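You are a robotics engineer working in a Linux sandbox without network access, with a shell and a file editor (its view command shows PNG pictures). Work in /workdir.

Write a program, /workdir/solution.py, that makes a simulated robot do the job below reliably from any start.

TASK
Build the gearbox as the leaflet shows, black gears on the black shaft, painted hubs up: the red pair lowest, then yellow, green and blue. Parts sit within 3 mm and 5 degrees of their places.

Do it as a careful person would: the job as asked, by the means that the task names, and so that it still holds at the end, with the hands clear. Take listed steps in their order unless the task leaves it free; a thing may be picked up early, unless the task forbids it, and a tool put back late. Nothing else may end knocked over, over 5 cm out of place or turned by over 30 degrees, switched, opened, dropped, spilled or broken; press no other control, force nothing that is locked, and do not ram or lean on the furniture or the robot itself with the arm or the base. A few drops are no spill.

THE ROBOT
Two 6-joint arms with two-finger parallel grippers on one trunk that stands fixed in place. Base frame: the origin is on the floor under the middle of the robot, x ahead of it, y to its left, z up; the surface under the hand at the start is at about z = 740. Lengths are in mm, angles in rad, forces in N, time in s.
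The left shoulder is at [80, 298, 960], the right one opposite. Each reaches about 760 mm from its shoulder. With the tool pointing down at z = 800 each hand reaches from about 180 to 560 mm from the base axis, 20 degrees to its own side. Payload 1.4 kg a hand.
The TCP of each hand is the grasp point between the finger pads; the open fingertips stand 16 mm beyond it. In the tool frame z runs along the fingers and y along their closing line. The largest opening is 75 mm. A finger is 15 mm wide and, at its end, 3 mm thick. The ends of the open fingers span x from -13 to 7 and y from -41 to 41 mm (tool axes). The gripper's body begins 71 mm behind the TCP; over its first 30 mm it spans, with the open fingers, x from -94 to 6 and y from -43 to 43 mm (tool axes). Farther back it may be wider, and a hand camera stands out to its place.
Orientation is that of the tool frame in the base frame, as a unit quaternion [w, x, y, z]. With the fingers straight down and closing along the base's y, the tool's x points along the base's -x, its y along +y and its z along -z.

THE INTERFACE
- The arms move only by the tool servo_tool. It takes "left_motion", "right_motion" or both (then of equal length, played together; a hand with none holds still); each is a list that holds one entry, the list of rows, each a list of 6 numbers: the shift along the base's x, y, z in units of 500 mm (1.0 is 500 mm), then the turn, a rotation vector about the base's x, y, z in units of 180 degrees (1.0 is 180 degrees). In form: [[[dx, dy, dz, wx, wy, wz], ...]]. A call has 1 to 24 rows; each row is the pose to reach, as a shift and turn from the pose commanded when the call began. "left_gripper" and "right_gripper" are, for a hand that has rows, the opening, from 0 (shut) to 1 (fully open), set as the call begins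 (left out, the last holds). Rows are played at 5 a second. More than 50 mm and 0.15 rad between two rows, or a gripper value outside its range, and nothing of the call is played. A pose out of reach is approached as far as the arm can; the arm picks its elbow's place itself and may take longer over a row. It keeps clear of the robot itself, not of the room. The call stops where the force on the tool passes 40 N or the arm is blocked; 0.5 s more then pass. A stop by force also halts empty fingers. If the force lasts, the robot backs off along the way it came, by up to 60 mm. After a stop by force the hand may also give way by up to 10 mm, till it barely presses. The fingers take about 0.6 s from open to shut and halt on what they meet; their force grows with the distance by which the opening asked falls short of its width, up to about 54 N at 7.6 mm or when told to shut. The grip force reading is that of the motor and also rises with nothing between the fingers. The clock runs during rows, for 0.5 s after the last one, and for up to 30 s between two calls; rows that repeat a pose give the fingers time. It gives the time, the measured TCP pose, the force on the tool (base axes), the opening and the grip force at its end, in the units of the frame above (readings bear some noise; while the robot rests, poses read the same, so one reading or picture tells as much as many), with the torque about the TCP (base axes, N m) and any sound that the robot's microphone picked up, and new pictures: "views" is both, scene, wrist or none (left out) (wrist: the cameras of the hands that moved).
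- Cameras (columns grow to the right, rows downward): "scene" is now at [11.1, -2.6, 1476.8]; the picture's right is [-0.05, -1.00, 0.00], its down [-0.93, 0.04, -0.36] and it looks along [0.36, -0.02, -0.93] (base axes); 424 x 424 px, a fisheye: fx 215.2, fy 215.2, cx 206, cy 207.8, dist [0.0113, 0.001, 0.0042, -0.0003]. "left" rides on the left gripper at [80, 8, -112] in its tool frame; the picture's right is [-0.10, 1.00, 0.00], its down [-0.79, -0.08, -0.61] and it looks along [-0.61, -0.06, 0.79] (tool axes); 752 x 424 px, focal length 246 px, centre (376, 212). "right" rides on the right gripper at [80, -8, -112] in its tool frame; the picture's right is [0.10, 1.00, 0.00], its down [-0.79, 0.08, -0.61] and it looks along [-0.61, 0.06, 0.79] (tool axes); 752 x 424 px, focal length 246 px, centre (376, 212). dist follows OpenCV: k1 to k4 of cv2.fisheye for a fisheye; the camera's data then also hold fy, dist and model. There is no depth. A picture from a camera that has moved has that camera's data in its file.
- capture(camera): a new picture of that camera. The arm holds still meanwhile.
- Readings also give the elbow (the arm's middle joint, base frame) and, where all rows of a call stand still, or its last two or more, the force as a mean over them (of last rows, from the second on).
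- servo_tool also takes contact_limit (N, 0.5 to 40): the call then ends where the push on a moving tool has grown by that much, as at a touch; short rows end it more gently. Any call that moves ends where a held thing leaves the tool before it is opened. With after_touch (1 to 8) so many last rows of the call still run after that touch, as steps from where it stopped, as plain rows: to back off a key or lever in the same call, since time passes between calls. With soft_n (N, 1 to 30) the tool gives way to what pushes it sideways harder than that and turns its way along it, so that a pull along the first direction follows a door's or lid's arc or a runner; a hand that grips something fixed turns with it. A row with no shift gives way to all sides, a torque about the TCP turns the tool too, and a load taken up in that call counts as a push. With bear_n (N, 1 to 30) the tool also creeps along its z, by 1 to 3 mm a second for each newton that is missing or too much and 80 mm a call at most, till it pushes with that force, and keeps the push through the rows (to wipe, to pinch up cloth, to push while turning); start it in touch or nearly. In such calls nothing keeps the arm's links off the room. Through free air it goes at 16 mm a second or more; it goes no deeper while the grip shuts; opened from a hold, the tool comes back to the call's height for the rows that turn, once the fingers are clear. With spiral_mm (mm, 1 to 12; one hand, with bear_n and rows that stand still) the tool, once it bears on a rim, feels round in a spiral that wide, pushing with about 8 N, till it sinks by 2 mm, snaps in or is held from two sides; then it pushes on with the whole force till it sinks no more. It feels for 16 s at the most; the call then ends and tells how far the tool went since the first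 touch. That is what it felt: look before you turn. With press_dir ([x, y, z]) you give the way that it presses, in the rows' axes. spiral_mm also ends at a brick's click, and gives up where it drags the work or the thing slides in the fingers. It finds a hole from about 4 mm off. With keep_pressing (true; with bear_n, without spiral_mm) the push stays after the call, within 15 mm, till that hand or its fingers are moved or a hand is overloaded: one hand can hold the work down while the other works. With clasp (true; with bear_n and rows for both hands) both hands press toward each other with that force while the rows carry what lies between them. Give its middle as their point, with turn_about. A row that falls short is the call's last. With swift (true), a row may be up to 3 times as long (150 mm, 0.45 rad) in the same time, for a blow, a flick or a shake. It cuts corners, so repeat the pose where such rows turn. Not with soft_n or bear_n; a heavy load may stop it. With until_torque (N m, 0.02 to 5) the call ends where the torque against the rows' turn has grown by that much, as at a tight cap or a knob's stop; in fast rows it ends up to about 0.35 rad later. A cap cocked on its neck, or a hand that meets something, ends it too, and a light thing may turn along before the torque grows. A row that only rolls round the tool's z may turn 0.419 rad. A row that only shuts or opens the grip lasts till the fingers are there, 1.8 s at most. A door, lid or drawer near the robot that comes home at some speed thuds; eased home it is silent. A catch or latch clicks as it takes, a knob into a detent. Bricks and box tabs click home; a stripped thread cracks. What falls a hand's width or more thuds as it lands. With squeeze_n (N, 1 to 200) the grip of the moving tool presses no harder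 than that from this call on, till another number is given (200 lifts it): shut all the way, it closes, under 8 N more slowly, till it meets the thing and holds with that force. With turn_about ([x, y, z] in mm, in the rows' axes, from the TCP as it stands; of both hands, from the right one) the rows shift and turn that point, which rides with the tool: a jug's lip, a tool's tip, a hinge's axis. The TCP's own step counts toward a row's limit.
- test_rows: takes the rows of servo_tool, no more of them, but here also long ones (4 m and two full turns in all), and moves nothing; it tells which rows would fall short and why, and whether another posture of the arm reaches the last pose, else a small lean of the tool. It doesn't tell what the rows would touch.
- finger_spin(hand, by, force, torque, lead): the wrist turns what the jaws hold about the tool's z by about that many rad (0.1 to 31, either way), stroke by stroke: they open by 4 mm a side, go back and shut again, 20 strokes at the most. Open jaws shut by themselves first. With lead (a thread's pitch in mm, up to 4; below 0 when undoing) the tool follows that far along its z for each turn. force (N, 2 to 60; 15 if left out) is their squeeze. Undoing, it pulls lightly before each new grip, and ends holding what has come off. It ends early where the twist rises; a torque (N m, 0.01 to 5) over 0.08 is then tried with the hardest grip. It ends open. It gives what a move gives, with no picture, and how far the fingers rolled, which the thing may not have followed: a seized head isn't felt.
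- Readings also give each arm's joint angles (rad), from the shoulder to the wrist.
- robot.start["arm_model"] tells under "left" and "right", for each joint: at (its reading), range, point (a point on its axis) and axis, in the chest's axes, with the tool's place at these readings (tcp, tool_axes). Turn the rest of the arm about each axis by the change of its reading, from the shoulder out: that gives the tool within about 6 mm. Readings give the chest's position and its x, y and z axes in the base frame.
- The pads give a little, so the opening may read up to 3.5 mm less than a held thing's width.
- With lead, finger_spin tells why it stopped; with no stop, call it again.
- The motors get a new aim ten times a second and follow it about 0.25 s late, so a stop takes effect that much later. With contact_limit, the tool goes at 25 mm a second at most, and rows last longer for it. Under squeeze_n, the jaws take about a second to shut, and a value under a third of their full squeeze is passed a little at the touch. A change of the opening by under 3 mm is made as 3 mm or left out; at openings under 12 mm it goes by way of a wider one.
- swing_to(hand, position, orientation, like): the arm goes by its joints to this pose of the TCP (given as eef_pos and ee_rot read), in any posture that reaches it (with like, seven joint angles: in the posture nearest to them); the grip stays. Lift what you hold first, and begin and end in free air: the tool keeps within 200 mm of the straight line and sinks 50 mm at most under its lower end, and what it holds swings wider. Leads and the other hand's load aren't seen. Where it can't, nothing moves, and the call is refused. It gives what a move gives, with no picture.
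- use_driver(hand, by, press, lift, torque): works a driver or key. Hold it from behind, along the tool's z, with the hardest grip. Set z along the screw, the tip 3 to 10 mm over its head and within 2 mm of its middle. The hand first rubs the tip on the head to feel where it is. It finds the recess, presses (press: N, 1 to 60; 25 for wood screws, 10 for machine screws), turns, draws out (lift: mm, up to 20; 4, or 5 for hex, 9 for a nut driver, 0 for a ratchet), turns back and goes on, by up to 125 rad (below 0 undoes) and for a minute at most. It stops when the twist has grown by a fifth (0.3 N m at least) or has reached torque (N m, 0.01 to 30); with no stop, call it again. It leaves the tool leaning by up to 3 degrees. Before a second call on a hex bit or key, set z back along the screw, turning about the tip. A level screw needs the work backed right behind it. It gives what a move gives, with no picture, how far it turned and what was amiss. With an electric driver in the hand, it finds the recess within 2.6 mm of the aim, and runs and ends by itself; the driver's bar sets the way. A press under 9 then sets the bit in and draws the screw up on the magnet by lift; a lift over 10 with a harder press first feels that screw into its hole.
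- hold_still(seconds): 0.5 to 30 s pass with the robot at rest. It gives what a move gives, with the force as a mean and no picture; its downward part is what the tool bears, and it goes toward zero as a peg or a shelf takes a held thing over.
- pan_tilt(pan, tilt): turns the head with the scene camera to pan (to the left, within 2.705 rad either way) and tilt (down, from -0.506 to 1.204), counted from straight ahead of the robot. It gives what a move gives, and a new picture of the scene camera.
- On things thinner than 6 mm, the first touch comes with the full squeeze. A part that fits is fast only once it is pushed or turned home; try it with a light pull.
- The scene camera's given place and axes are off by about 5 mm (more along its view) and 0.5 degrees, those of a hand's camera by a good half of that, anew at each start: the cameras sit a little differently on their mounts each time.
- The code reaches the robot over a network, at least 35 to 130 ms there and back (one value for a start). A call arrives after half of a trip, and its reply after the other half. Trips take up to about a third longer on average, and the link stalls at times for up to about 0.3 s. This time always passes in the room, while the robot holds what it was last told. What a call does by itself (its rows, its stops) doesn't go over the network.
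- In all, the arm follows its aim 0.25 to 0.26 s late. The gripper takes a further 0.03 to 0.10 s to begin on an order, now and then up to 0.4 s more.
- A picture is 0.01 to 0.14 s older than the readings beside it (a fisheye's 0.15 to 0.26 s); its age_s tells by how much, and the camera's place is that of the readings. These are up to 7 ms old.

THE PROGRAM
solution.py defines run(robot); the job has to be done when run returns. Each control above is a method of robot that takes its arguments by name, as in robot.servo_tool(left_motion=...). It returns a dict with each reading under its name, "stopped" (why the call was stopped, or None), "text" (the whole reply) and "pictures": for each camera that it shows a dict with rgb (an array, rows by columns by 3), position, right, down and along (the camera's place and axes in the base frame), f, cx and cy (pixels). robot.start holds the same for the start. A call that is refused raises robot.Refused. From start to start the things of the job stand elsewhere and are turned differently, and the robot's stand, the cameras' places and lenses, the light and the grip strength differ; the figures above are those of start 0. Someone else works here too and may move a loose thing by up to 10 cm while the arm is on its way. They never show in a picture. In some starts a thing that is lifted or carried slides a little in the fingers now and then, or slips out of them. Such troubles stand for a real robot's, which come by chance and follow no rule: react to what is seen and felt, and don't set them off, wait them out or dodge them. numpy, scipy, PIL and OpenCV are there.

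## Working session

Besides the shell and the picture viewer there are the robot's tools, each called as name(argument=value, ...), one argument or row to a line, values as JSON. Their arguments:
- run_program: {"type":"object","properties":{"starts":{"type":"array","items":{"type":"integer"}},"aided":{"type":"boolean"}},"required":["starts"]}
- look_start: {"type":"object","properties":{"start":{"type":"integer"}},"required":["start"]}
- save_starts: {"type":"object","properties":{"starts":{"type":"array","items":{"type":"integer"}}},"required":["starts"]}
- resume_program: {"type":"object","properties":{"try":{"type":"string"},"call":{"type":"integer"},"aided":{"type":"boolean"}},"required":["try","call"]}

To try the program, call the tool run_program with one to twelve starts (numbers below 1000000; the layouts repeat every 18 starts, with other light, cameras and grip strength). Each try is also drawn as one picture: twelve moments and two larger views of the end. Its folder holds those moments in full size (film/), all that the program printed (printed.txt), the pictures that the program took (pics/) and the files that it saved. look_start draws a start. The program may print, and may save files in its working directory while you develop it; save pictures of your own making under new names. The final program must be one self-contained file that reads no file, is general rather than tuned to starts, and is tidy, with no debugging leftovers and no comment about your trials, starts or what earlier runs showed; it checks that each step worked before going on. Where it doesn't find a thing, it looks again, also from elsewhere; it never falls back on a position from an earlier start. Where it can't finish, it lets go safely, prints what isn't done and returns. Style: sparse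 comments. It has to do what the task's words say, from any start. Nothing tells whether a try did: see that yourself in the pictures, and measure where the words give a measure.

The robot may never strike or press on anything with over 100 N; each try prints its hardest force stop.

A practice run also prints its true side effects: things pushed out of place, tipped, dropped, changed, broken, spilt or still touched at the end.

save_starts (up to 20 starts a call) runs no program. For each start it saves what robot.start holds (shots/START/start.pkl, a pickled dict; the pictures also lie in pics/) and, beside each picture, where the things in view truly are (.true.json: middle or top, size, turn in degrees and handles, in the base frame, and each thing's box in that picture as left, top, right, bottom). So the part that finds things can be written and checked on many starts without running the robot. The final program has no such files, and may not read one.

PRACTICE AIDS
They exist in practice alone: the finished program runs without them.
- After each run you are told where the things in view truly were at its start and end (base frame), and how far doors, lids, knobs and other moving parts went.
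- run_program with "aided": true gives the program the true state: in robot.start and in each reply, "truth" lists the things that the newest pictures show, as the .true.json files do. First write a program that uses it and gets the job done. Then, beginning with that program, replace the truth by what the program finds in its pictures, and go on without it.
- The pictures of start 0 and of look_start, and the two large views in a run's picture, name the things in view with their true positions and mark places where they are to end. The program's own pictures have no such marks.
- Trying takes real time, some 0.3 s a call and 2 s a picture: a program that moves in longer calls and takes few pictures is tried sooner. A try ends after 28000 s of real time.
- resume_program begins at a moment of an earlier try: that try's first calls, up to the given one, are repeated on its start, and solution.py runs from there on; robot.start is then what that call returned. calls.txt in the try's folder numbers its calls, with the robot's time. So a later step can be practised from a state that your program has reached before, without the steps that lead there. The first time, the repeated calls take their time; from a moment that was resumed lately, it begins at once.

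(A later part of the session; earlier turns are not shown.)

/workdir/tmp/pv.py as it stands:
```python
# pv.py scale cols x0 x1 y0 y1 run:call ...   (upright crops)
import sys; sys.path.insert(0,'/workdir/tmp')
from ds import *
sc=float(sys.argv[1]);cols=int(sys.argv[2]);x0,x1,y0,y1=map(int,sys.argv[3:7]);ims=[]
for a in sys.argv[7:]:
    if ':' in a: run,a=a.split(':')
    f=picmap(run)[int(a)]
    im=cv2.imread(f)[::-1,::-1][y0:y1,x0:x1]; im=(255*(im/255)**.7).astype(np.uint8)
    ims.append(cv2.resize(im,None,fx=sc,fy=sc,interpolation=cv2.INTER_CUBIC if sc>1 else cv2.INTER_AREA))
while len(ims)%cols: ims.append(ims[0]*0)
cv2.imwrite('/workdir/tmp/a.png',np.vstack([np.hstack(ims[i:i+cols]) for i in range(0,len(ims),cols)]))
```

```bash
cd /workdir; python3 tmp/pv.py 1.5 3 220 530 0 424 029_start67:72 85 98 029_start68:70 91 97; cat dev/vision.py
```

```text
import cv2
import numpy as np
from kin import *

# The board frame: origin on the board midway between the bearing seats, x away from the robot, z up.
TABLE = -14.0
BOARD = (-180.0, 150.0, 420.0)
BASE = (-66.0, 93.0, 102.0, 9.2)
SEAT_Y, SEAT_FLOOR, SEAT_TOP = 21.0, 23.5, 30.0
PILLAR_Y, PILLAR_TOP = 74.0, 89.8
BOSS_X, BOSS_TOP = 49.8, 34.2
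RIM_TOP = 33.4
RIM = [(-51.5, 0), (-51.5, 40), (-48, 54), (-36, 72), (-20, 82), (0, 86), (20, 82), (37, 70), (55, 47), (72, 24), (81, 8)]
HOLDER_X, HOLDER_Y, HOLDER_TOP, PEG_Y, RAILS_Y = 105.0, 150.0, 21.0, 225.0, (321.0, 352.0)

LIGHT = np.array([1, 1, 1]) / 3
BLUE = np.array([-0.6, 0, 0.6])
RED = np.array([0.7, -0.7, 0])
YELLOW = np.array([0.35, 0.35, -0.7])
GREEN = np.array([-0.5, 1, -0.5])
BRASS = np.array([0.28, 0.28, -0.77])
ANY = np.zeros(3)


def across(axis):
    """Two unit vectors at right angles to the axis and to each other."""
    a = unit(np.cross([0, 1, 0] if abs(axis[1]) < 0.8 else [1, 0, 0], axis))
    return a, np.cross(axis, a)


def edges(x, tangent, outward, tint):
    """Edge samples: place, tangent, outward direction, and the colour that is stronger on the inner side."""
    return np.stack(np.broadcast_arrays(x, tangent, outward, tint), 1).astype(float)


def segment(a, b, outward, tint, n):
    a, b = np.array(a, float), np.array(b, float)
    return edges(a + (b - a) * np.linspace(0, 1, n)[:, None], unit(b - a), outward, tint)


def circle(centre, radius, tint, n=32, axis=UP):
    a, b = across(axis)
    t = np.arange(n)[:, None] * 2 * np.pi / n
    out = a * np.cos(t) + b * np.sin(t)
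    return edges(centre + radius * out, np.cross(axis, out), out, tint)


def flanks(foot, axis, radius, low, high, eye, tint, n):
    """The two outlines of a cylinder as seen from the eye."""
    to = eye - foot
    to = to - axis * (to @ axis)
    c = min(radius / np.linalg.norm(to), 0.9)
    outs = [unit(to) * c + s * np.cross(axis, unit(to)) * np.sqrt(1 - c * c) for s in (1, -1)]
    return np.concatenate([segment(foot + radius * o + low * axis, foot + radius * o + high * axis, o, tint, n) for o in outs])


def hidden(x, eye, solids):
    """Which points lie behind one of the cylinders (foot, axis, radius, height)."""
    out = np.zeros(len(x), bool)
    ray = eye - x
    length = np.linalg.norm(ray, axis=1)
    ray = ray / length[:, None]
    for foot, axis, radius, height in solids:
        d = x - foot
        dz, rz = d @ axis, ray @ axis + 1e-9
        a, b, c = 1 - rz * rz + 1e-9, np.sum(d * ray, 1) - dz * rz, np.sum(d * d, 1) - dz * dz - radius ** 2
        root = np.sqrt(np.maximum(b * b - a * c, 0))
        t0, t1 = -dz / rz, (height - dz) / rz
        near = np.maximum(np.maximum((-b - root) / a, np.minimum(t0, t1)), 1.0)
        out |= np.minimum(np.minimum((-b + root) / a, np.maximum(t0, t1)), length) > near + 0.3
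    return out


def finger_edges(width):
    lines = [([-7.0, -0.24, 13], [-37.6, 1.1, -22], [-1, -1, 0], 14), ([6.1, 2.6, 14], [6.5, 5.4, -3], [0, 1, 0], 8),
             ([6.5, 5.5, -8], [7.3, 16.7, -38], [0, 1, 0], 12)]
    one = np.concatenate([segment(a, b, out, -LIGHT, n) for a, b, out, n in lines])
    one[:, 0, 1] += width / 2
    other = one.copy()
    other[:, :3, 1] *= -1
    return np.concatenate([one, other])


# Slices of a finger along the tool's z: z, back edge, front edge, thickness.
FINGER = np.array([[15.5, -4, 6.3, 2.6], [-6, -23.5, 6.6, 5.5], [-38, -53, 7.3, 17], [-47, -68, 7.3, 22], [-55, -94, 7.3, 23],
                   [-71, -94, 7.3, 23]])


def hand_hulls(width):
    hulls = []
    for s in (1, -1):
        for a, b in zip(FINGER, FINGER[1:]):
            hulls.append([[x, s * (width / 2 + y), z] for z, back, front, thick in (a, b) for x in (back, front) for y in (0, thick)])
    hulls.append([[x, y, z] for x in (-94, 10) for y in (-48, 48) for z in (-57, -100)])
    return np.array(hulls, float)


def camera_pose(pic):
    return pose(pic['position'], Rot.from_matrix(np.array([pic['right'], pic['down'], pic['along']]).T).as_matrix())


class View:
    """A picture and the pose of its camera in the board frame."""

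    def __init__(self, pic, camera):
        self.img = pic['rgb'].astype(np.float32)
        self.f, self.mid, self.dist = pic['f'], np.array([pic['cx'], pic['cy']]) - 0.5, pic.get('dist')
        self.blind, self.maps = np.zeros(self.img.shape[:2], np.uint8), None
        self.place(camera)

    def place(self, camera):
        self.eye, self.axes = camera[:3, 3], camera[:3, :3]

    def project(self, x):
        p = (x - self.eye) @ self.axes
        if self.dist is None:
            return np.clip(p[..., :2] / np.maximum(p[..., 2:], 5) * self.f + self.mid, -9e3, 9e3)
        r = np.linalg.norm(p[..., :2], axis=-1, keepdims=True) + 1e-9
        t = np.arctan2(r, p[..., 2:])
        return p[..., :2] / r * t * np.polyval([*self.dist[::-1], 1], t * t) * self.f + self.mid

    def rays(self, uv):
        d = (uv - self.mid) / self.f
        return np.concatenate([d, np.ones_like(d[..., :1])], -1) @ self.axes.T

    def sample(self, img, uv):
        flat = np.asarray(uv, np.float32).reshape(-1, 2)
        n = len(flat)
        flat = np.concatenate([flat, np.zeros((1024 - n % 1024, 2), np.float32)]).reshape(-1, 1024, 2)
        got = cv2.remap(img, flat, None, cv2.INTER_LINEAR)
        return got.reshape(-1, *img.shape[2:])[:n].reshape(*np.shape(uv)[:-1], *img.shape[2:])

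    def inside(self, x, margin=3):
        uv = self.project(x)
        return np.all((uv > margin) & (uv < np.array(self.blind.shape[::-1]) - 1 - margin), -1)

    def shows(self, x):
        return self.inside(x) & (self.sample(self.blind, self.project(x)) == 0)

    def outline(self, hulls, grow=0):
        """The pixels that convex bodies, each given by its points, cover."""
        mask = np.zeros_like(self.blind)
        for hull in hulls:
            if len(hull) and ((hull - self.eye) @ self.axes[:, 2]).max() > 10:
                cv2.fillConvexPoly(mask, cv2.convexHull(np.rint(self.project(hull)).astype(np.int32)), 255)
        return cv2.dilate(mask, cv2.getStructuringElement(cv2.MORPH_ELLIPSE, (2 * grow + 1,) * 2))

    def normals(self, e):
        uv = self.project(e[:, 0])
        t = self.project(e[:, 0] + 0.1 * e[:, 1]) - uv
        t /= np.linalg.norm(t, axis=1, keepdims=True) + 1e-12
        n = t[:, ::-1] * [1, -1]
        return uv, t, n * np.sign(np.sum(n * (self.project(e[:, 0] + 0.1 * e[:, 2]) - uv), 1, keepdims=True))

    @staticmethod
    def contrast(step, tint):
        """How well colour steps (inner less outer side) agree with the edges' tints."""
        return np.where(tint.any(-1), np.sum(step * tint, -1), np.linalg.norm(step, axis=-1) / 1.7)

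    def profiles(self, e, s):
        """The colours at offsets s (pixels) across each edge sample."""
        uv, t, n = self.normals(e)
        line = uv[:, None] + s[:, None] * n[:, None]
        return sum(self.sample(self.img, line + k * t[:, None]) for k in (-1, 0, 1)) / 3, uv, n

    def strength(self, e):
        """Up to 1, how strong an edge the picture has at each sample."""
        profile = self.profiles(e, np.arange(-1.25, 1.3, 0.5))[0]
        inner, outer = profile[:, :-3], profile[:, 3:]
        return np.tanh(4 * self.contrast(inner - outer, e[:, None, 3]) / (np.minimum(inner, outer).mean(-1) + 25)).max(1)

    def match(self, e, reach):
        """For each sample the nearest fitting edge in the picture: found, pixel, normal."""
        s = np.arange(-reach - 1, reach + 1.01, 0.5)
        profile, uv, n = self.profiles(e, s)
        g = self.contrast(profile[:, :-2] - profile[:, 2:], e[:, None, 3])
        s, mid = s[2:-2], g[:, 1:-1]
        peak = (mid >= g[:, :-2]) & (mid >= g[:, 2:]) & (mid > 3.5)
        k = np.argmax(peak * np.sqrt(np.abs(mid)) * np.exp(-0.5 * (s / reach) ** 2), 1)
        i = np.arange(len(e))
        a, b, c = g[i, k], g[i, k + 1], g[i, k + 2]
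        found = peak[i, k]
        return found, uv + (found * (s[k] + 0.25 * (a - c) / np.minimum(a - 2 * b + c, -1e-6)))[:, None] * n, n


def fit_edges(state, x, prior, reaches):
    """Fits parameters x with prior information matrix `prior` about zero.

    state(x) sets the model up and gives (view, edge samples, usable) triples.
    Returns x, the pictures' information matrix and the share of samples that lie on an edge.
    """
    x = np.array(x, float)
    info, share = np.zeros((len(x), len(x))), 0.0
    for reach in reaches:
        found, total = [], 0
        for view, e, usable in state(x):
            usable = usable()
            ok, uv, n = view.match(e, reach)
            found.append((ok & usable, uv, n))
            total += usable.sum()

        def misfit(y):
            return np.concatenate([np.sum((view.project(e[:, 0]) - uv) * n, 1)[ok] for (view, e, _), (ok, uv, n) in zip(state(y), found)])

        r = misfit(x)
        if len(r) < 6:
            return x, np.zeros_like(info), 0.0
        jac = np.array([misfit(x + 1e-4 * d) - r for d in np.eye(len(x))]).T / 1e-4
        step = np.zeros(len(x))
        for scale in np.maximum(0.35, reach * np.array([0.6, 0.4, 0.3, 0.2, 0.2])):
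            w = 1 / (1 + ((r + jac @ step) / scale) ** 2) ** 2 / (2 * scale) ** 2
            info = jac.T @ (jac * w[:, None])
            step = -np.linalg.solve(info + prior, jac.T @ (w * r) + prior @ x)
        x += step
        share = np.sum(np.abs(r + jac @ step) < 0.7) / total
    state(x)
    return x, info, share


def rectangle_edges(x0, x1, y, low, high, eye, tint, trim, step):
    out = []
    for a, b, o in (([x0, -y], [x0, y], [-1, 0]), ([x1, -y], [x1, y], [1, 0]), ([x0, y], [x1, y], [0, 1]), ([x0, -y], [x1, -y], [0, -1])):
        d = unit(np.subtract(b, a)) * trim
        facing = (eye[:2] - a) @ o / (eye[2] - high) * (high - low)
        levels = [(low, tint), (high, LIGHT)] if facing > 3 else [(low if facing > 0 else high, tint)]
        for z, t in levels:
            out.append(segment([*(a + d), z], [*(b - d), z], [*o, 0], t, int(np.linalg.norm(np.subtract(b, a)) / step)))
    return np.concatenate(out)


def board_edges(eye):
    out = [rectangle_edges(*BOARD, TABLE, 0, eye, RED, 4, 7), rectangle_edges(*BASE[:3], 0, BASE[3], eye, BLUE, 9, 4),
           circle([BOSS_X, 0, BOSS_TOP], 12, LIGHT, 20), circle([BOSS_X, 0, BOSS_TOP], 3.9, -LIGHT, 10),
           segment([-53.55, -36, RIM_TOP], [-53.55, 36, RIM_TOP], [-1, 0, 0], LIGHT, 16),
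           segment([-49.2, -36, RIM_TOP], [-49.2, 36, RIM_TOP], [1, 0, 0], LIGHT, 16)]
    for s in (1, -1):
        seat = circle([0, s * SEAT_Y, SEAT_TOP + 0.2], 23.4, LIGHT, 40)
        out += [seat[s * seat[:, 0, 1] > 2], circle([0, s * PILLAR_Y, PILLAR_TOP], 10.95, LIGHT, 24),
                circle([0, s * PILLAR_Y, PILLAR_TOP], 3.9, -LIGHT, 12), circle([0, s * SEAT_Y, SEAT_TOP - 0.2], 17.8, -LIGHT, 30),
                circle([0, s * SEAT_Y, SEAT_FLOOR], 7.3, -LIGHT, 14),
                flanks(np.array([0, s * PILLAR_Y, 0]), UP, 11, 38, PILLAR_TOP - 3, eye, ANY, 12),
                circle([HOLDER_X, s * HOLDER_Y, HOLDER_TOP], 14.1, ANY, 12),
                flanks(np.array([HOLDER_X, s * HOLDER_Y, 0]), UP, 14, 3, HOLDER_TOP - 3, eye, -LIGHT, 5)]
        for x, y in ((-52, 50), (58.1, 47.8)):
            boss = circle([x, s * y, 32.8], 7.45, LIGHT, 14)
            out.append(boss[boss[:, 2] @ unit([x, s * y * 0.6, 0]) > 0.1])
    return np.concatenate(out)


def fixture_solids():
    """The housing, the holders and the pegs as upright cylinders."""
    rows = [(BOSS_X, 0, 11.6, BOSS_TOP - 0.4), (95, -310, 12, 20)]
    for s in (1, -1):
        rows += [(0, s * PILLAR_Y, 10.6, PILLAR_TOP - 0.4), (HOLDER_X, s * HOLDER_Y, 13.6, HOLDER_TOP - 0.4),
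                 (HOLDER_X, s * PEG_Y, 9, 10), (-127, s * PEG_Y, 9, 7), (-52, s * 50, 7, 32.4), (58, s * 48, 7, 32.4)]
    return [(np.array([x, y, 0.0]), UP, r, h) for x, y, r, h in rows]


def housing_hull():
    return np.array([[x * 1.03, s * y * 1.03, z] for x, y in RIM for s in (1, -1) for z in (BASE[3], RIM_TOP)])


def behind_housing(view, x):
    """Which points of the base plate and the board the housing's wall hides."""
    return (view.sample(view.outline([housing_hull()]), view.project(x)) > 0) & (x[:, 2] < BASE[3] + 1)


def swing_onto_board(view, e, span):
    """Turns the camera to the orientation within span at which most edge samples meet an edge."""
    uv, _, n = view.normals(e)
    soft = cv2.GaussianBlur(view.img, (0, 0), 2.0)
    gx, gy = (cv2.Sobel(soft, cv2.CV_32F, *d) / 8 for d in ((1, 0), (0, 1)))
    step = np.arange(-span, span + 1e-6, 0.012)
    rays, best = view.rays(uv) @ view.axes, (-1, None)
    for roll in step[::2]:
        turns = rotvec([[a, b, roll] for a in step for b in step])
        p = rays @ turns
        at = p[..., :2] / p[..., 2:] * view.f + view.mid
        drop = -(view.sample(gx, at) * n[:, :1] + view.sample(gy, at) * n[:, 1:])
        score = np.sum(np.tanh(view.contrast(drop, e[:, 3]) / 4) * (view.sample(view.blind, at) == 0), 1)
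        best = max(best, (score.max(), turns[score.argmax()]), key=lambda b: b[0])
    view.axes = view.axes @ best[1]


def locate_camera(view, cov, solids):
    """Corrects the camera's pose by the board's edges. Returns the correction, its information and the share matched."""
    eye, axes = view.eye, view.axes
    e = board_edges(eye)

    def usable():
        return view.shows(e[:, 0]) & ~hidden(e[:, 0], view.eye, solids) & ~behind_housing(view, e[:, 0])

    def state(x):
        view.eye, view.axes = eye + x[:3], rotvec(x[3:]) @ axes
        return [(view, e, usable)]

    best = (None, None, -1.0)
    for spread in (cov, cov + np.diag(np.r_[4, 4, 4, [0.02] * 3] ** 2)):
        state(np.zeros(6))
        blur = view.f * np.sqrt(np.trace(spread[3:, 3:]) + np.trace(spread[:3, :3]) / 200 ** 2)
        if blur > 12:
            swing_onto_board(view, e[usable() & e[:, 3].any(1)], min(blur / view.f, 0.132))
        reaches = [r for r in (10, 8, 6, 5, 4) if r < 2 * blur] + [3, 2, 1.5]
        found = fit_edges(state, np.r_[0, 0, 0, logrot(view.axes @ axes.T)], np.linalg.inv(spread), reaches)
        best = found if found[2] > best[2] + 0.06 else best
        if best[2] > 0.72:
            break
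    state(best[0])
    return best


def find_board(pic):
    """The board's pose in the base frame from a picture of the head camera, and the match's quality."""
    view = View(pic, camera_pose(pic))
    cell, z = 3.0, 754.0
    xs, ys = np.arange(100, 1000, cell), np.arange(-850, 850, cell)
    top = view.sample(view.img, view.project(np.stack(np.broadcast_arrays(xs[:, None], ys, z), -1)))
    red, green, blue = np.moveaxis(top / (top.sum(-1, keepdims=True) + 30), -1, 0)
    warm, cold = np.tanh((red - green) * 25), np.clip((blue - red) * 15, 0, 1)
    gx, gy = np.meshgrid(np.arange(-70, 71) * cell, np.arange(-160, 161) * cell, indexing='ij')
    best = (-1, None, 0)
    for turn in np.radians(np.arange(-20, 21, 2.0)):
        x, y = gx * np.cos(turn) + gy * np.sin(turn), gy * np.cos(turn) - gx * np.sin(turn)
        depth = np.minimum(np.minimum(x - BOARD[0], BOARD[1] - x), BOARD[2] - abs(y))
        inner = np.minimum(np.minimum(x - BASE[0], BASE[1] - x), BASE[2] - abs(y))
        border, plate = np.sign(depth) * (abs(depth) < 24), 1.0 * (inner > 0) * (np.hypot(x, y) > 90)
        score = sum(cv2.matchTemplate(np.float32(m), np.float32(k / abs(k).sum()), cv2.TM_CCORR) for m, k in ((warm, border), (cold, plate)))
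        i, j = np.unravel_index(score.argmax(), score.shape)
        best = max(best, (score[i, j], np.array([xs[i + 70], ys[j + 160], z]), turn), key=lambda b: b[0])
    return pose(best[1], about(UP, best[2])), best[0]
```

View /workdir/tmp/a.png

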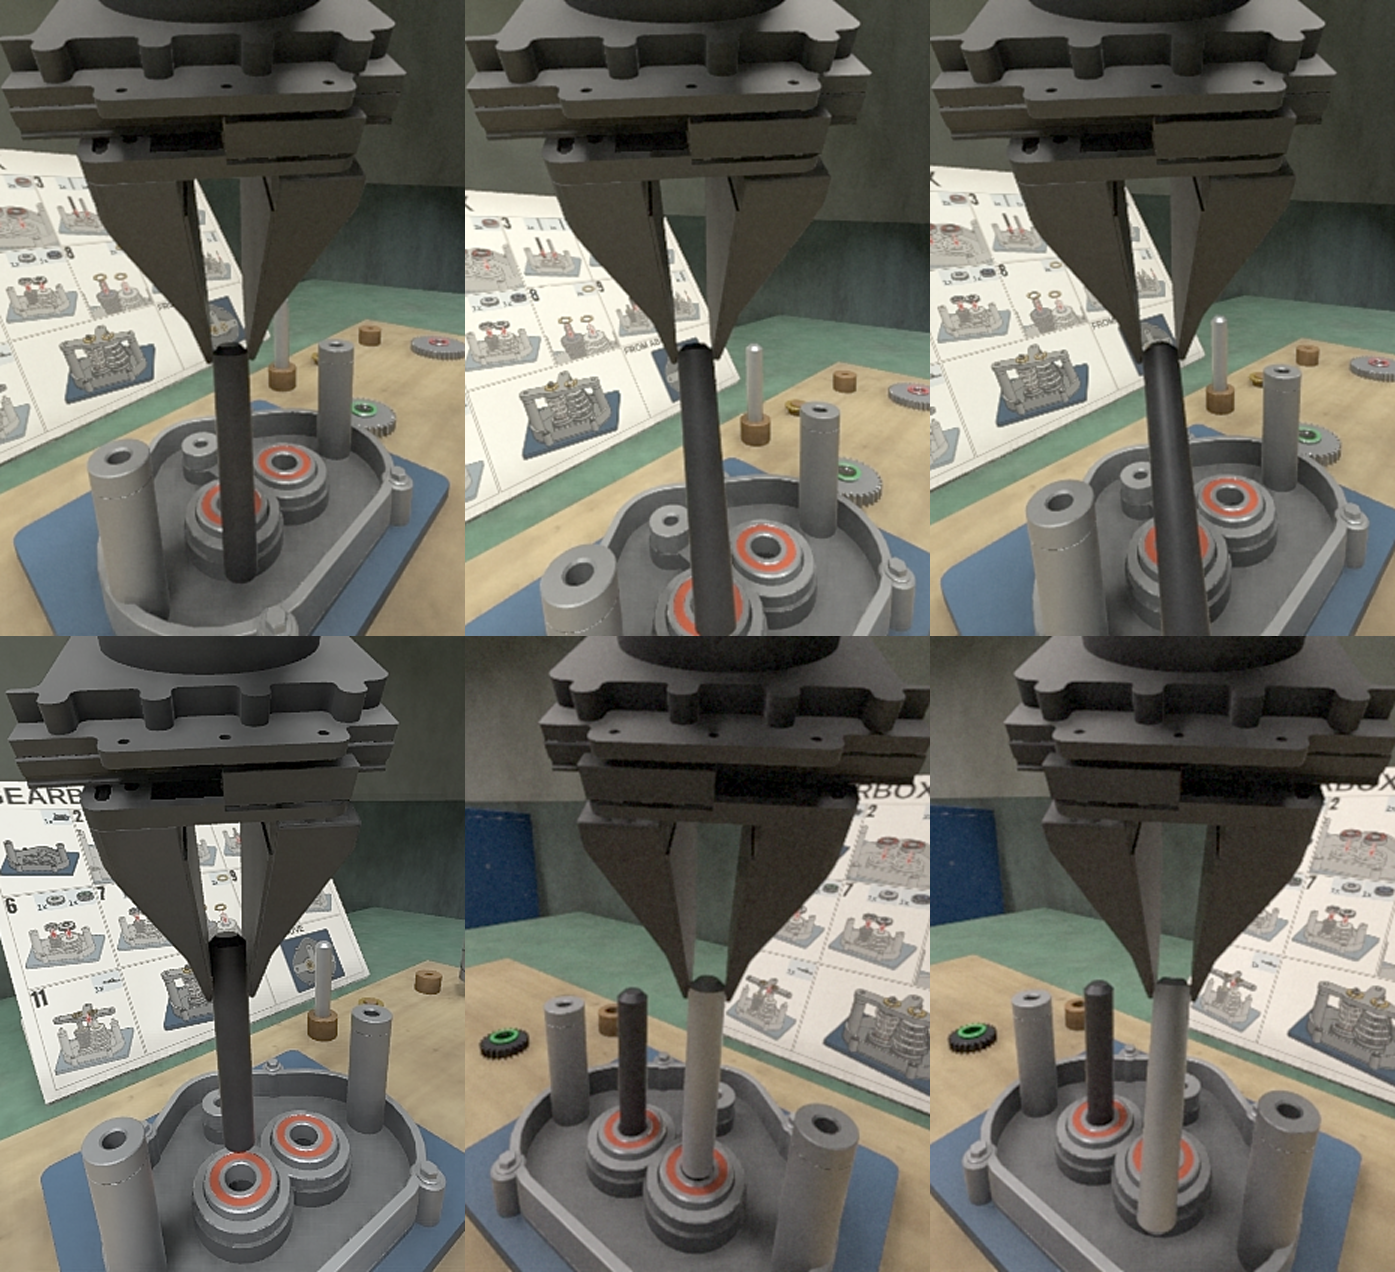

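```bash
cd /workdir; cat dev/parts.py dev/arm.py
```

```text
import numpy as np
from kin import *
from vision import *

BORE, HUB = 7.6, 10.55
# The point of the finger pads that a part's axis passes through, in the tool frame, and the same for a shallow grasp.
PAD, TIP = np.array([1.5, 0, 11.5]), np.array([1.5, 0, 14.0])
PAINTS = {'red': RED, 'yellow': YELLOW, 'green': GREEN, 'blue': BLUE}
OUTLINE = {'black': -LIGHT, 'steel': ANY, 'brass': BRASS}
STUFFS = [*OUTLINE, *PAINTS, 'bare steel', 'bare black']


def patch(stuff, start, end, weight=1.0, at=(0, 0)):
    """Samples (place, normal, stuff, area) of the band between two circles (radius, z); it faces right of that way."""
    (r0, z0), (r1, z1) = start, end
    length = np.hypot(r1 - r0, z1 - z0)
    area = np.pi * (r0 + r1) * length
    k = np.arange(int(8 + np.sqrt(area)))
    t, out = (k + 0.5) / len(k), about(UP, 2.39996 * k)[:, :, 0]
    r, z = r0 + (r1 - r0) * t, z0 + (z1 - z0) * t
    normal = (out * (z1 - z0) - UP * (r1 - r0)) / length
    return np.c_[out * r[:, None] + UP * z[:, None] + [*at, 0], normal, np.full(len(k), STUFFS.index(stuff)), weight * area * r / r.sum()]


class Round:
    """A kind of turned part: its sections (from, to, radius) along z, its surface, and where the fingers may take it."""
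    spins = pose(np.zeros(3), about(UP, np.radians(np.arange(0, 360, 10))))

    def __init__(self, name, sections, stuff, grips, skin, rings=(), paint=None):
        self.name, self.sections, self.stuff, self.grips, self.rings, self.paint = name, sections, stuff, grips, rings, paint
        self.skin = np.concatenate(skin)
        self.height, self.radius = sections[-1][1], max(r for _, _, r in sections)
        self.middle = UP * self.height / 2
        low, high, _ = max(sections, key=lambda s: s[2])
        self.halo = patch(stuff, (self.radius + 4.5, 0.8 * low + 0.2 * high), (self.radius + 4.5, 0.2 * low + 0.8 * high))
        self.long = self.height > 2 * self.radius
        self.tilts = (0, 90) if self.long else (0, 35, 90, 145, 180) if paint else (0, 35, 90)

    def solids(self):
        return [(UP * low, UP, r, high - low) for low, high, r in self.sections]

    def marks(self, eye):
        return [circle(UP * z, r, tint, 36) for z, r, tint in self.rings if (eye[2] - z) * (z - self.middle[2]) > 0]

    def rims(self, eye):
        """The edges that tell the part's height."""
        bodies = self.sections[:1] if self.paint else self.sections
        rims = [circle(UP * z, r - 0.6 * bool(self.paint), OUTLINE[self.stuff], int(4 * min(r, 12))) for *ends, r in bodies for z in ends]
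        return np.concatenate(rims + self.marks(eye))

    def edges(self, eye):
        out = self.marks(eye)
        if self.paint is None:
            for low, high, r in self.sections:
                out += [circle(UP * z, r, ANY, int(8 + 1.5 * r)) for z in (low, high)]
                if high - low > 8:
                    out.append(flanks(np.zeros(3), UP, r, low + 2, high - 2, eye, OUTLINE[self.stuff], int((high - low) / 2)))
        return np.concatenate(out or [np.zeros((0, 4, 3))])

    def grasps(self):
        """Tool poses in the part's frame, the widths there, and their costs."""
        turns = tool_rot(0, np.radians(np.arange(-180, 180, 5)))
        shallow = (6.0, PAD) if self.height < 4 else (self.grips[-1], TIP)
        rows = [(pose(UP * z - turns @ pad, turns), 2 * self.radius, 0.02 * abs(z - self.middle[2]) + cost)
                for z, pad, cost in [*[(z, PAD, 0) for z in self.grips], (*shallow, 1.5)]]
        if self.height > 4 and not self.long:
            turns = about(UP, np.radians([-30, -15, 0, 15, 30]))[None] @ about(AHEAD, np.radians([[90], [-90]])) @ about(LEFT, np.pi / 2)
            turns = turns.reshape(-1, 3, 3)
            rows.append((pose(self.middle - turns @ (PAD + 2 * UP), turns), self.height, 0.5))
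        return [np.concatenate(column) for column in zip(*[(t, np.full(len(t), w), np.full(len(t), c)) for t, w, c in rows])]


class Plate:
    """The end plate, with its bar along y and its arm along x."""
    name, stuff, paint, height, radius, long, tilts = 'end plate', 'steel', 'brass', 14.0, 87.0, False, (0, 8)
    middle, spins = UP * 5, np.eye(4)[None]
    holes = [(0, PILLAR_Y), (0, -PILLAR_Y), (BOSS_X, 0)]
    skin = np.concatenate([patch('brass', (14, 14), (BORE, 14), 2, (0, y)) for y in (-SEAT_Y, SEAT_Y)]
                          + [patch('steel', (12, 10), (5, 10), 1, at) for at in [*holes, (0, 50), (0, -50), (26, 0)]])
    halo = np.array([[x, y, 6, np.sign(x), 0, 0, STUFFS.index('steel'), 1] for x in (-19, 19) for y in (-70, -50, 50, 70)])

    def solids(self):
        discs = [(0, y, 13, 10) for y in np.r_[-74:-30:11, 41:75:11]] + [(x, 0, 12, 10) for x in (26, 38, 50)]
        discs += [(0, y, 20, 10) for y in (-21, -7, 7, 21)] + [(0, y, 14, 14) for y in (-21, 21)]
        return [(np.array([x, y, 0.0]), UP, r, h) for x, y, r, h in discs]

    def edges(self, eye):
        out = [circle([x, y, 10], 4.25, -LIGHT, 14) for x, y in self.holes] + [segment([-20, -19, 10], [-20, 19, 10], -AHEAD, ANY, 12)]
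        for s in (1, -1):
            end = circle([0, s * PILLAR_Y, 10], 13, ANY, 28)
            out += [circle([0, s * SEAT_Y, 13.4], 14, YELLOW, 32), circle([0, s * SEAT_Y, 13.4], BORE, -YELLOW, 20),
                    end[s * end[:, 2, 1] > 0], segment([23, s * 12, 10], [49, s * 12, 10], s * LEFT, ANY, 9)]
            out += [segment([x, s * 40, 10], [x, s * 73, 10], np.sign(x) * AHEAD, ANY, 11) for x in (13, -13)]
        return np.concatenate(out)

    rims = edges

    def grasps(self):
        """Only across its arm: on its round sides the plate swivels, and held by an end it droops."""
        rows = [(pose([31, 0, z] - r @ PAD, r), 24, 0.1 * z) for yaw in (0, np.pi) for z in (4.5, 7.7)
                for r in tool_rot(yaw, np.radians(np.arange(-30, 60, 5)))]
        return [np.array(column) for column in zip(*rows)]


def gear(stuff, paint, diameter):
    r, name = diameter / 2, f"{'black' if stuff == 'black' else 'silver'} gear with the {paint} hub"
    back = 'bare ' + stuff
    skin = [patch(back, (BORE + 0.5, 0), (HUB, 0), r / 4), patch(back, (HUB, 0), (r, 0)), patch(stuff, (r, 0), (r, 10)),
            patch(stuff, (r, 10), (HUB + 1, 10)), patch(paint, (HUB, 13), (BORE, 13), r / 4)]
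    rings = [(13, HUB, PAINTS[paint]), (13, BORE, -PAINTS[paint]), (0, BORE, ANY)]
    return Round(name, [(0, 10, r), (10, 13, HUB)], stuff, (5.5, 7.7), skin, rings, paint)


def rod(name, stuff, sections, grips):
    skin = [patch(stuff, *band) for low, high, r in sections if high - low > 8
            for band in (((0, low), (r, low)), ((r, low), (r, high)), ((r, high), (0, high)))]
    return Round(name, sections, stuff, grips, skin)


def shaft(name, stuff, length):
    return rod(name, stuff, [(0, 3.5, 4), (3.5, length - 3.5, 7.5), (length - 3.5, length, 4)], (length - 22, length - 12))


BEARING = Round('ball bearing', [(0, 11, 17.5)], 'steel', (7.7, 9, 10.3),
                [patch('red', (10.4, 0), (14.6, 0), 2), patch('steel', (17.5, 0), (17.5, 11)), patch('red', (14.6, 11), (10.4, 11), 2)],
                [(z, r, s * RED) for z in (0, 11) for r, s in ((14.6, 1), (10.4, -1))])
MAIN_SHAFT, OUTPUT_SHAFT = shaft('black shaft', 'black', 100), shaft('silver shaft', 'steel', 94)
BLACK_GEARS = [gear('black', paint, d) for paint, d in zip(PAINTS, (25, 31, 35, 40))]
SILVER_GEARS = [gear('steel', paint, d) for paint, d in zip(PAINTS, (58, 52, 47, 43))]
WASHER = Round('thrust washer', [(0, 2, 13)], 'brass', (2.5, 4.5), [patch('brass', (BORE, 0), (13, 0)), patch('brass', (13, 2), (BORE, 2))],
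               [(z, r, s * BRASS) for z in (0, 2) for r, s in ((13, 1), (BORE, -1))])
DRUM = rod('shift drum', 'steel', [(0, 1, 3), (1, 20, 3.75), (20, 73.5, 13.75), (73.5, 87.5, 3.75), (87.5, 90, 1.75)], (50, 62))
DOWEL = rod('dowel pin', 'steel', [(0, 2, 2), (2, 20, 4), (20, 22, 2)], (16.5, 18))
PLATE = Plate()


class Part:
    """A part at a pose that is known within `vague` mm. It is `studied` once it has been found in views of its own."""

    def __init__(self, kind, at, vague=2.5):
        self.kind, self.at, self.vague = kind, at, vague
        self.fitted = self.studied = self.doubted = False

    @property
    def centre(self):
        return self.at[:3, 3] + self.at[:3, :3] @ self.kind.middle

    @property
    def tilt(self):
        return np.degrees(np.arccos(np.clip(self.at[2, 2], -1, 1)))

    @property
    def level(self):
        return abs(self.at[2, 2]) > 0.999

    def solids(self, shrink=0.3):
        return [(self.at[:3, 3] + self.at[:3, :3] @ foot + shrink * self.at[:3, 2], self.at[:3, 2], r - shrink, h - 2 * shrink)
                for foot, _, r, h in self.kind.solids()]

    def outline(self):
        """Points all over the part, in its own frame."""
        return np.concatenate([circle(foot + z * UP, r, ANY, int(6 + r))[:, 0] for foot, _, r, h in self.kind.solids()
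                               for z in np.linspace(0, h, int(h / 8) + 2)])

    def posts(self):
        """The part as upright posts (x, y, radius, top)."""
        if abs(self.at[2, 2]) > 0.995:
            return np.array([[*foot[:2], r, max(foot[2], foot[2] + h * axis[2])] for foot, axis, r, h in self.solids(0)])
        x = carry(self.at, self.outline())
        return np.c_[x[:, :2], np.full(len(x), 1.5), x[:, 2]]


def aligned(at, like):
    """The pose of a turned part, spun about its axis to come nearest to another pose."""
    r = at[:3, :3].T @ like[:3, :3]
    return at @ pose(np.zeros(3), about(UP, np.arctan2(r[1, 0] - r[0, 1], r[0, 0] + r[1, 1])))


def moved_edges(e, m):
    out = e.copy()
    out[:, :3] = e[:, :3] @ m[:3, :3].T
    out[:, 0] += m[:3, 3]
    return out


def fit_part(part, views, spread, solids=(), reaches=(5, 3, 2, 1.5), held=False):
    """Refines a part's pose by its edges. spread is the prior covariance; returns the share of edges found."""
    start, middle = part.at, pose(part.kind.middle)
    models = [(view, part.kind.edges(carry(inverse(start), view.eye[None])[0])) for view in views]
    models = [(view, e) for view, e in models if len(e)]

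    def usable(view, e):
        seen = view.inside(e[:, 0]) if held else view.shows(e[:, 0])
        return seen & ~hidden(e[:, 0], view.eye, [*part.solids(), *solids])

    def state(x):
        part.at = nudged(start @ middle, x) @ inverse(middle)
        placed = [(view, moved_edges(e, part.at)) for view, e in models]
        return [(view, e, lambda view=view, e=e: usable(view, e)) for view, e in placed]

    return fit_edges(state, np.zeros(6), np.linalg.inv(spread), reaches)[2] if models else 0.0


def facing_edges(part, view, model, solids=()):
    e = moved_edges(model(carry(inverse(part.at), view.eye[None])[0]), part.at)
    return e[view.inside(e[:, 0]) & ~hidden(e[:, 0], view.eye, [*part.solids(), *solids])]


def clarity(part, views, solids):
    """How strongly, on average, the part's edges show."""
    found = [view.strength(e[view.shows(e[:, 0])]) for view in views for e in [facing_edges(part, view, part.kind.edges, solids)]]
    return np.concatenate(found).sum() / (sum(map(len, found)) + 3)


def hole_brightness(hole, views):
    """How bright a pillar's hole is beside its rim: an empty one is dark."""
    rings = [[np.median(view.sample(view.img, view.project(circle(hole, r, ANY, 12)[:, 0]))) for r in (1.5, 7.5)]
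             for view in views if view.shows(hole[None])[0]]
    return np.mean([inner / (outer + 1) for inner, outer in rings] or [1])


def slide_scores(part, view, slides, solids):
    """How well the part's rims show with the part lower by each of these lengths."""
    e = facing_edges(part, view, part.kind.rims)
    uv, _, n = view.normals(e)
    weight = np.sum((view.project(e[:, 0] + UP) - uv) * n, 1) ** 2
    lower = [moved_edges(e, pose(-UP * s)) for s in slides]
    return np.array([np.where(hidden(e[:, 0], view.eye, solids), 0.3, view.strength(e)) @ weight for e in lower]) / (weight.sum() + 1e-6)


def doubt(mm, degrees):
    """A pose covariance from spreads along and about the board's axes."""
    return np.diag(np.r_[np.broadcast_to(mm, 3), np.radians(np.broadcast_to(degrees, 3))] ** 2)
import numpy as np
from kin import *
from vision import *
from harness import STATE  # DBG

# Unknowns of an arm: joint offsets, sag of joints 2 to 4, pose of the arm's foot, pose of the hand on the wrist.
ERROR_SPREAD = np.r_[np.radians([0.8, 0.8, 0.8, 2.5, 2, 2]), np.radians([0.12, 0.15, 0.5]), 12, 12, 8, np.radians([0.6, 0.6, 1.5]),
                     2, 2, 2, np.radians([1, 1, 1])]
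PLAY = np.diag(np.r_[0.5, 0.5, 0.5, np.radians([0.12] * 3)] ** 2)
BACKLASH = np.radians([0.06, 0.06, 0, 0.02, 0.1, 0.04])
DEAD_BAND = np.radians([0.03, 0.18, 0.25, 0.55, 0.42, 0.4]) + BACKLASH
FULL_OPENING = 75.0


def read_pose(reply, name):
    return pose(reply[name + '_eef_pos'], Rot.from_quat(np.roll(reply[name + '_ee_rot'], -1)).as_matrix())


def sag(q, give):
    """How far gravity bends the joints that carry the arm."""
    fore = q[..., 1] + q[..., 2] - np.pi / 2
    lean = fore + q[..., 3] - np.pi / 2
    wrist = 178 * np.cos(lean) - (999 + 459 * np.sin(q[..., 4])) * np.sin(lean)
    elbow = wrist + 18 * (245 * np.cos(fore) + 60 * np.sin(fore))
    shoulder = elbow + 28.5 * 264 * np.sin(q[..., 1])
    load = np.stack([shoulder, elbow, wrist], -1) / 1000 - [6, 4, 0.3]
    return (load * give) @ np.eye(6)[1:4]


class Arm:
    """An arm that is moved in the board frame and learns its own errors from its camera."""

    def __init__(self, robot, name, reply):
        self.robot, self.name, self.side = robot, name, SIDE[name]
        self.board = np.eye(4)
        self.err, self.cov = np.zeros(len(ERROR_SPREAD)), np.diag(ERROR_SPREAD ** 2)
        self.nudge, self.q = np.zeros(6), np.delete(reply[name + '_joint angles'], 2)
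        self.read(reply)
        self.aim, self.drift, self.sure, self.adrift = self.q.copy(), np.zeros(6), 0.0, False
        self.mount = inverse(read_pose(reply, name)) @ camera_pose(reply['pictures'][name])

    def read(self, reply):
        """Takes the joint angles from all readings together, as each is rounded."""
        self.reply = reply
        q = np.delete(reply[self.name + '_joint angles'], 2)
        here = chain(self.side, q)
        jac = np.array([pose_gap(m, here) for m in chain(self.side, q + 1e-5 * np.eye(6))]).T / 1e-5
        weight = 1 / np.r_[[0.1] * 3, [0.0008] * 3, [0.001] * 6]
        gap = np.r_[pose_gap(read_pose(reply, self.name), here), np.zeros(6)]
        q += np.linalg.lstsq(np.r_[jac, np.eye(6)] * weight[:, None], gap * weight, rcond=None)[0]
        self.q = np.clip(self.q, q - BACKLASH, q + BACKLASH)
        self.width = reply[self.name + '_gripper_width']

    def frames(self, err):
        pivot = np.array([450, 150 * self.side, 800])
        foot = pose(pivot + err[9:12], rotvec(err[12:15])) @ pose(-pivot)
        return inverse(self.board) @ foot, pose(err[15:18], rotvec(err[18:21]))

    def model(self, q, err):
        foot, wrist = self.frames(err)
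        return foot @ chain(self.side, q + err[:6] + sag(q, err[6:9])) @ wrist

    def hand(self, q=None):
        """The hand's true pose at joint readings q."""
        m = self.model(self.q if q is None else q, self.err)
        return pose(m[..., :3, 3] + self.nudge[:3], rotvec(self.nudge[3:]) @ m[..., :3, :3])

    def joints(self, m):
        """The joint readings at which the hand truly has these poses."""
        foot, wrist = self.frames(self.err)
        m = pose(m[..., :3, 3] - self.nudge[:3], rotvec(-self.nudge[3:]) @ m[..., :3, :3])
        q = joints_for(self.side, inverse(foot) @ m @ inverse(wrist)) - self.err[:6]
        return q - sag(q - sag(q, self.err[6:9]), self.err[6:9])

    def room(self, m):
        """How far the arm is from its limits: as the motors read it, as its links truly stand, and from the trunk."""
        foot, wrist = self.frames(self.err)
        stretch = 190 * (self.err[3] + 1.5 * self.err[2]) * AHEAD
        tool = inverse(foot) @ m @ inverse(wrist)
        return np.min([joint_room(self.joints(m)), joint_room(joints_for(self.side, shifted(tool, stretch))), trunk_room(tool)], 0)

    def within_reach(self, m):
        """The pose, moved toward or away from the shoulder as far as the arm needs."""
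        inward = unit((carry(inverse(self.board), np.array([[60, 300 * self.side, 0]]))[0] - m[:3, 3]) * [1, 1, 0])
        tries = shifted(m, np.array(sorted(range(-40, 200, 2), key=abs))[:, None] * inward)
        return tries[np.argmax(np.minimum(self.room(tries), 0.04))]

    def send(self, aims, opening=None, **options):
        start, lead = chain(self.side, self.aim), np.clip(self.aim - self.q - self.drift, -DEAD_BAND, DEAD_BAND)
        rows = [(pose_gap(m, start) / np.repeat([500, np.pi], 3)).tolist() for m in chain(self.side, np.array(aims))]
        if opening is not None:
            options[self.name + '_gripper'] = float(np.clip(opening / FULL_OPENING, 0, 1))
        self.read(self.robot.servo_tool(**{self.name + '_motion': [rows]}, **options))
        stopped = self.reply['stopped'] or ('out of reach' in self.reply['text'] and 'out of reach')
        self.aim = np.array(aims[-1])
        if stopped or 'bear_n' in options:
            self.aim, self.adrift = self.q + self.drift + lead, True
        return stopped

    def anchor(self):
        """Sets the commanded pose anew where a stop or a search has left it unknown. For free air only."""
        if self.adrift:
            m = chain(self.side, self.aim)
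            try:
                self.read(self.robot.swing_to(hand=self.name, position=m[:3, 3].tolist(), like=np.insert(self.aim, 2, 0).tolist(),
                                              orientation=np.roll(Rot.from_matrix(m[:3, :3]).as_quat(), 1).tolist()))
                self.adrift = False
            except self.robot.Refused:
                self.sure = 0.0

    def follow(self, path, step=30.0, rest=2, opening=None, views='none', free=True, **options):
        """Moves along a path of joint readings in even rows, leading each joint by its friction."""
        path = np.array([self.q, *path])
        poses = chain(self.side, path)
        gaps = np.array([pose_gap(a, b) for a, b in zip(poses[1:], poses)])
        length = np.r_[0, np.cumsum(np.maximum(np.linalg.norm(gaps[:, :3], axis=1), 280 * np.linalg.norm(gaps[:, 3:], axis=1)) + 1e-6)]
        count = int(length[-1] / step) + 1
        shares = np.arange(1, count + 1) / count if count < 4 else np.r_[0.4, 1.1 + np.arange(count - 1), count - 0.3, count] / count
        rows = np.array([np.interp(np.minimum(shares, 1) * length[-1], length, column) for column in path.T]).T
        lead, lag, aims = np.clip(self.aim - self.q - self.drift, -DEAD_BAND, DEAD_BAND), self.q.copy(), []
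        for q in np.clip(rows, Q_LOW + 0.02 - self.drift, Q_HIGH - 0.02 - self.drift):
            moves = np.abs(q - lag) > 0.25 * DEAD_BAND
            lead, lag = np.where(moves, np.sign(q - lag) * DEAD_BAND, lead), np.where(moves, q, lag)
            aims.append(lag + lead + self.drift)
        aims += aims[-1:] * rest
        for chunk in np.array_split(np.array(aims), (len(aims) + 21) // 22, axis=0):
            last = np.array_equal(chunk[-1], aims[-1])
            stopped = self.send(chunk, opening, views=views if last else 'none', **options)
            opening = None
            if stopped:
                return stopped
        if free:
            self.drift = np.clip(self.drift + (1 - self.sure) * (lag - self.q), -0.08, 0.08)
            self.sure = min(self.sure + 0.35, 0.7)
        return None

    def line(self, goal, **options):
        """Moves the hand straight to a pose."""
        here = self.hand()
        gap = pose_gap(goal, here)
        count = int(np.linalg.norm(gap[:3]) / 8 + np.linalg.norm(gap[3:]) / 0.05) + 1
        way = [nudged(here, gap * (k + 1) / count) for k in range(count)]
        return self.follow([self.joints(m if self.room(m) > -0.02 else self.within_reach(m)) for m in way], **options)

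    def settle(self, goal, point, tolerance, back=UP * 9, tries=4):
        """Brings a point of the hand to its goal, and tells whether the way was free.

        Joints stick on small moves, so after a miss it backs off and comes again.
        """
        point, high = np.array([point], float), 0
        for k in range(tries):
            if k:
                self.line(shifted(goal, back), rest=0, free=False)
            drift = self.drift.copy()
            stopped = self.line(goal, step=4)
            miss = (carry(goal, point) - carry(self.hand(), point))[0]
            log('   settle', miss)  # DBG
            high = high + 1 if miss[2] < -4 else 0
            if stopped or high > 2 or (high > 1 and miss[2] < -6):
                self.drift = drift
                return False
            if np.linalg.norm(miss * [1, 1, 0.5]) < tolerance * (1 + 0.15 * k):
                break
        return True

    def grip(self, opening, rows=4, **options):
        return self.send([self.aim] * rows, opening, **options)

    def fit_mount(self, shots):
        """Finds the camera's true place on the hand from the outlines of the open fingers."""
        views = [(View(pic, self.mount), finger_edges(width)) for pic, width in shots]

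        def state(x):
            for view, _ in views:
                view.place(nudged(self.mount, x))
            return [(view, e, lambda e=e: np.ones(len(e), bool)) for view, e in views]

        x, _, share = fit_edges(state, np.zeros(6), np.diag(1 / np.r_[3, 2, 3.5, [0.004] * 3] ** 2), (14, 10, 6, 4, 2, 1.5))
        if share > 0.4:
            self.mount = nudged(self.mount, x)

    def make_view(self, pic, solids):
        """Places a picture in the board frame, and learns from it how the arm errs."""
        guess = self.model(self.q, self.err) @ self.mount
        view = View(pic, self.mount)
        view.blind = view.outline(hand_hulls(self.width), 2)
        view.place(guess)
        jac = np.array([pose_gap(self.model(self.q, self.err + 0.01 * d) @ self.mount, guess) / 0.01 / d.sum()
                        for d in np.diag(ERROR_SPREAD)]).T
        cov = jac @ self.cov @ jac.T + PLAY
        view.surprise, info, view.share = locate_camera(view, cov, solids)
        if view.share > 0.45:
            gain = self.cov @ jac.T @ np.linalg.inv(cov)
            self.err = self.err + gain @ view.surprise
            self.cov = self.cov - gain @ (cov - np.linalg.inv(np.linalg.inv(cov) + info)) @ gain.T
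        else:
            view.place(guess)
        view.call, view.arm, view.width = STATE['calls'], self.name, self.width  # DBG
        view.hand = pose(view.eye, view.axes) @ inverse(self.mount)
        self.nudge = pose_gap(view.hand, self.model(self.q, self.err))
        return view
```

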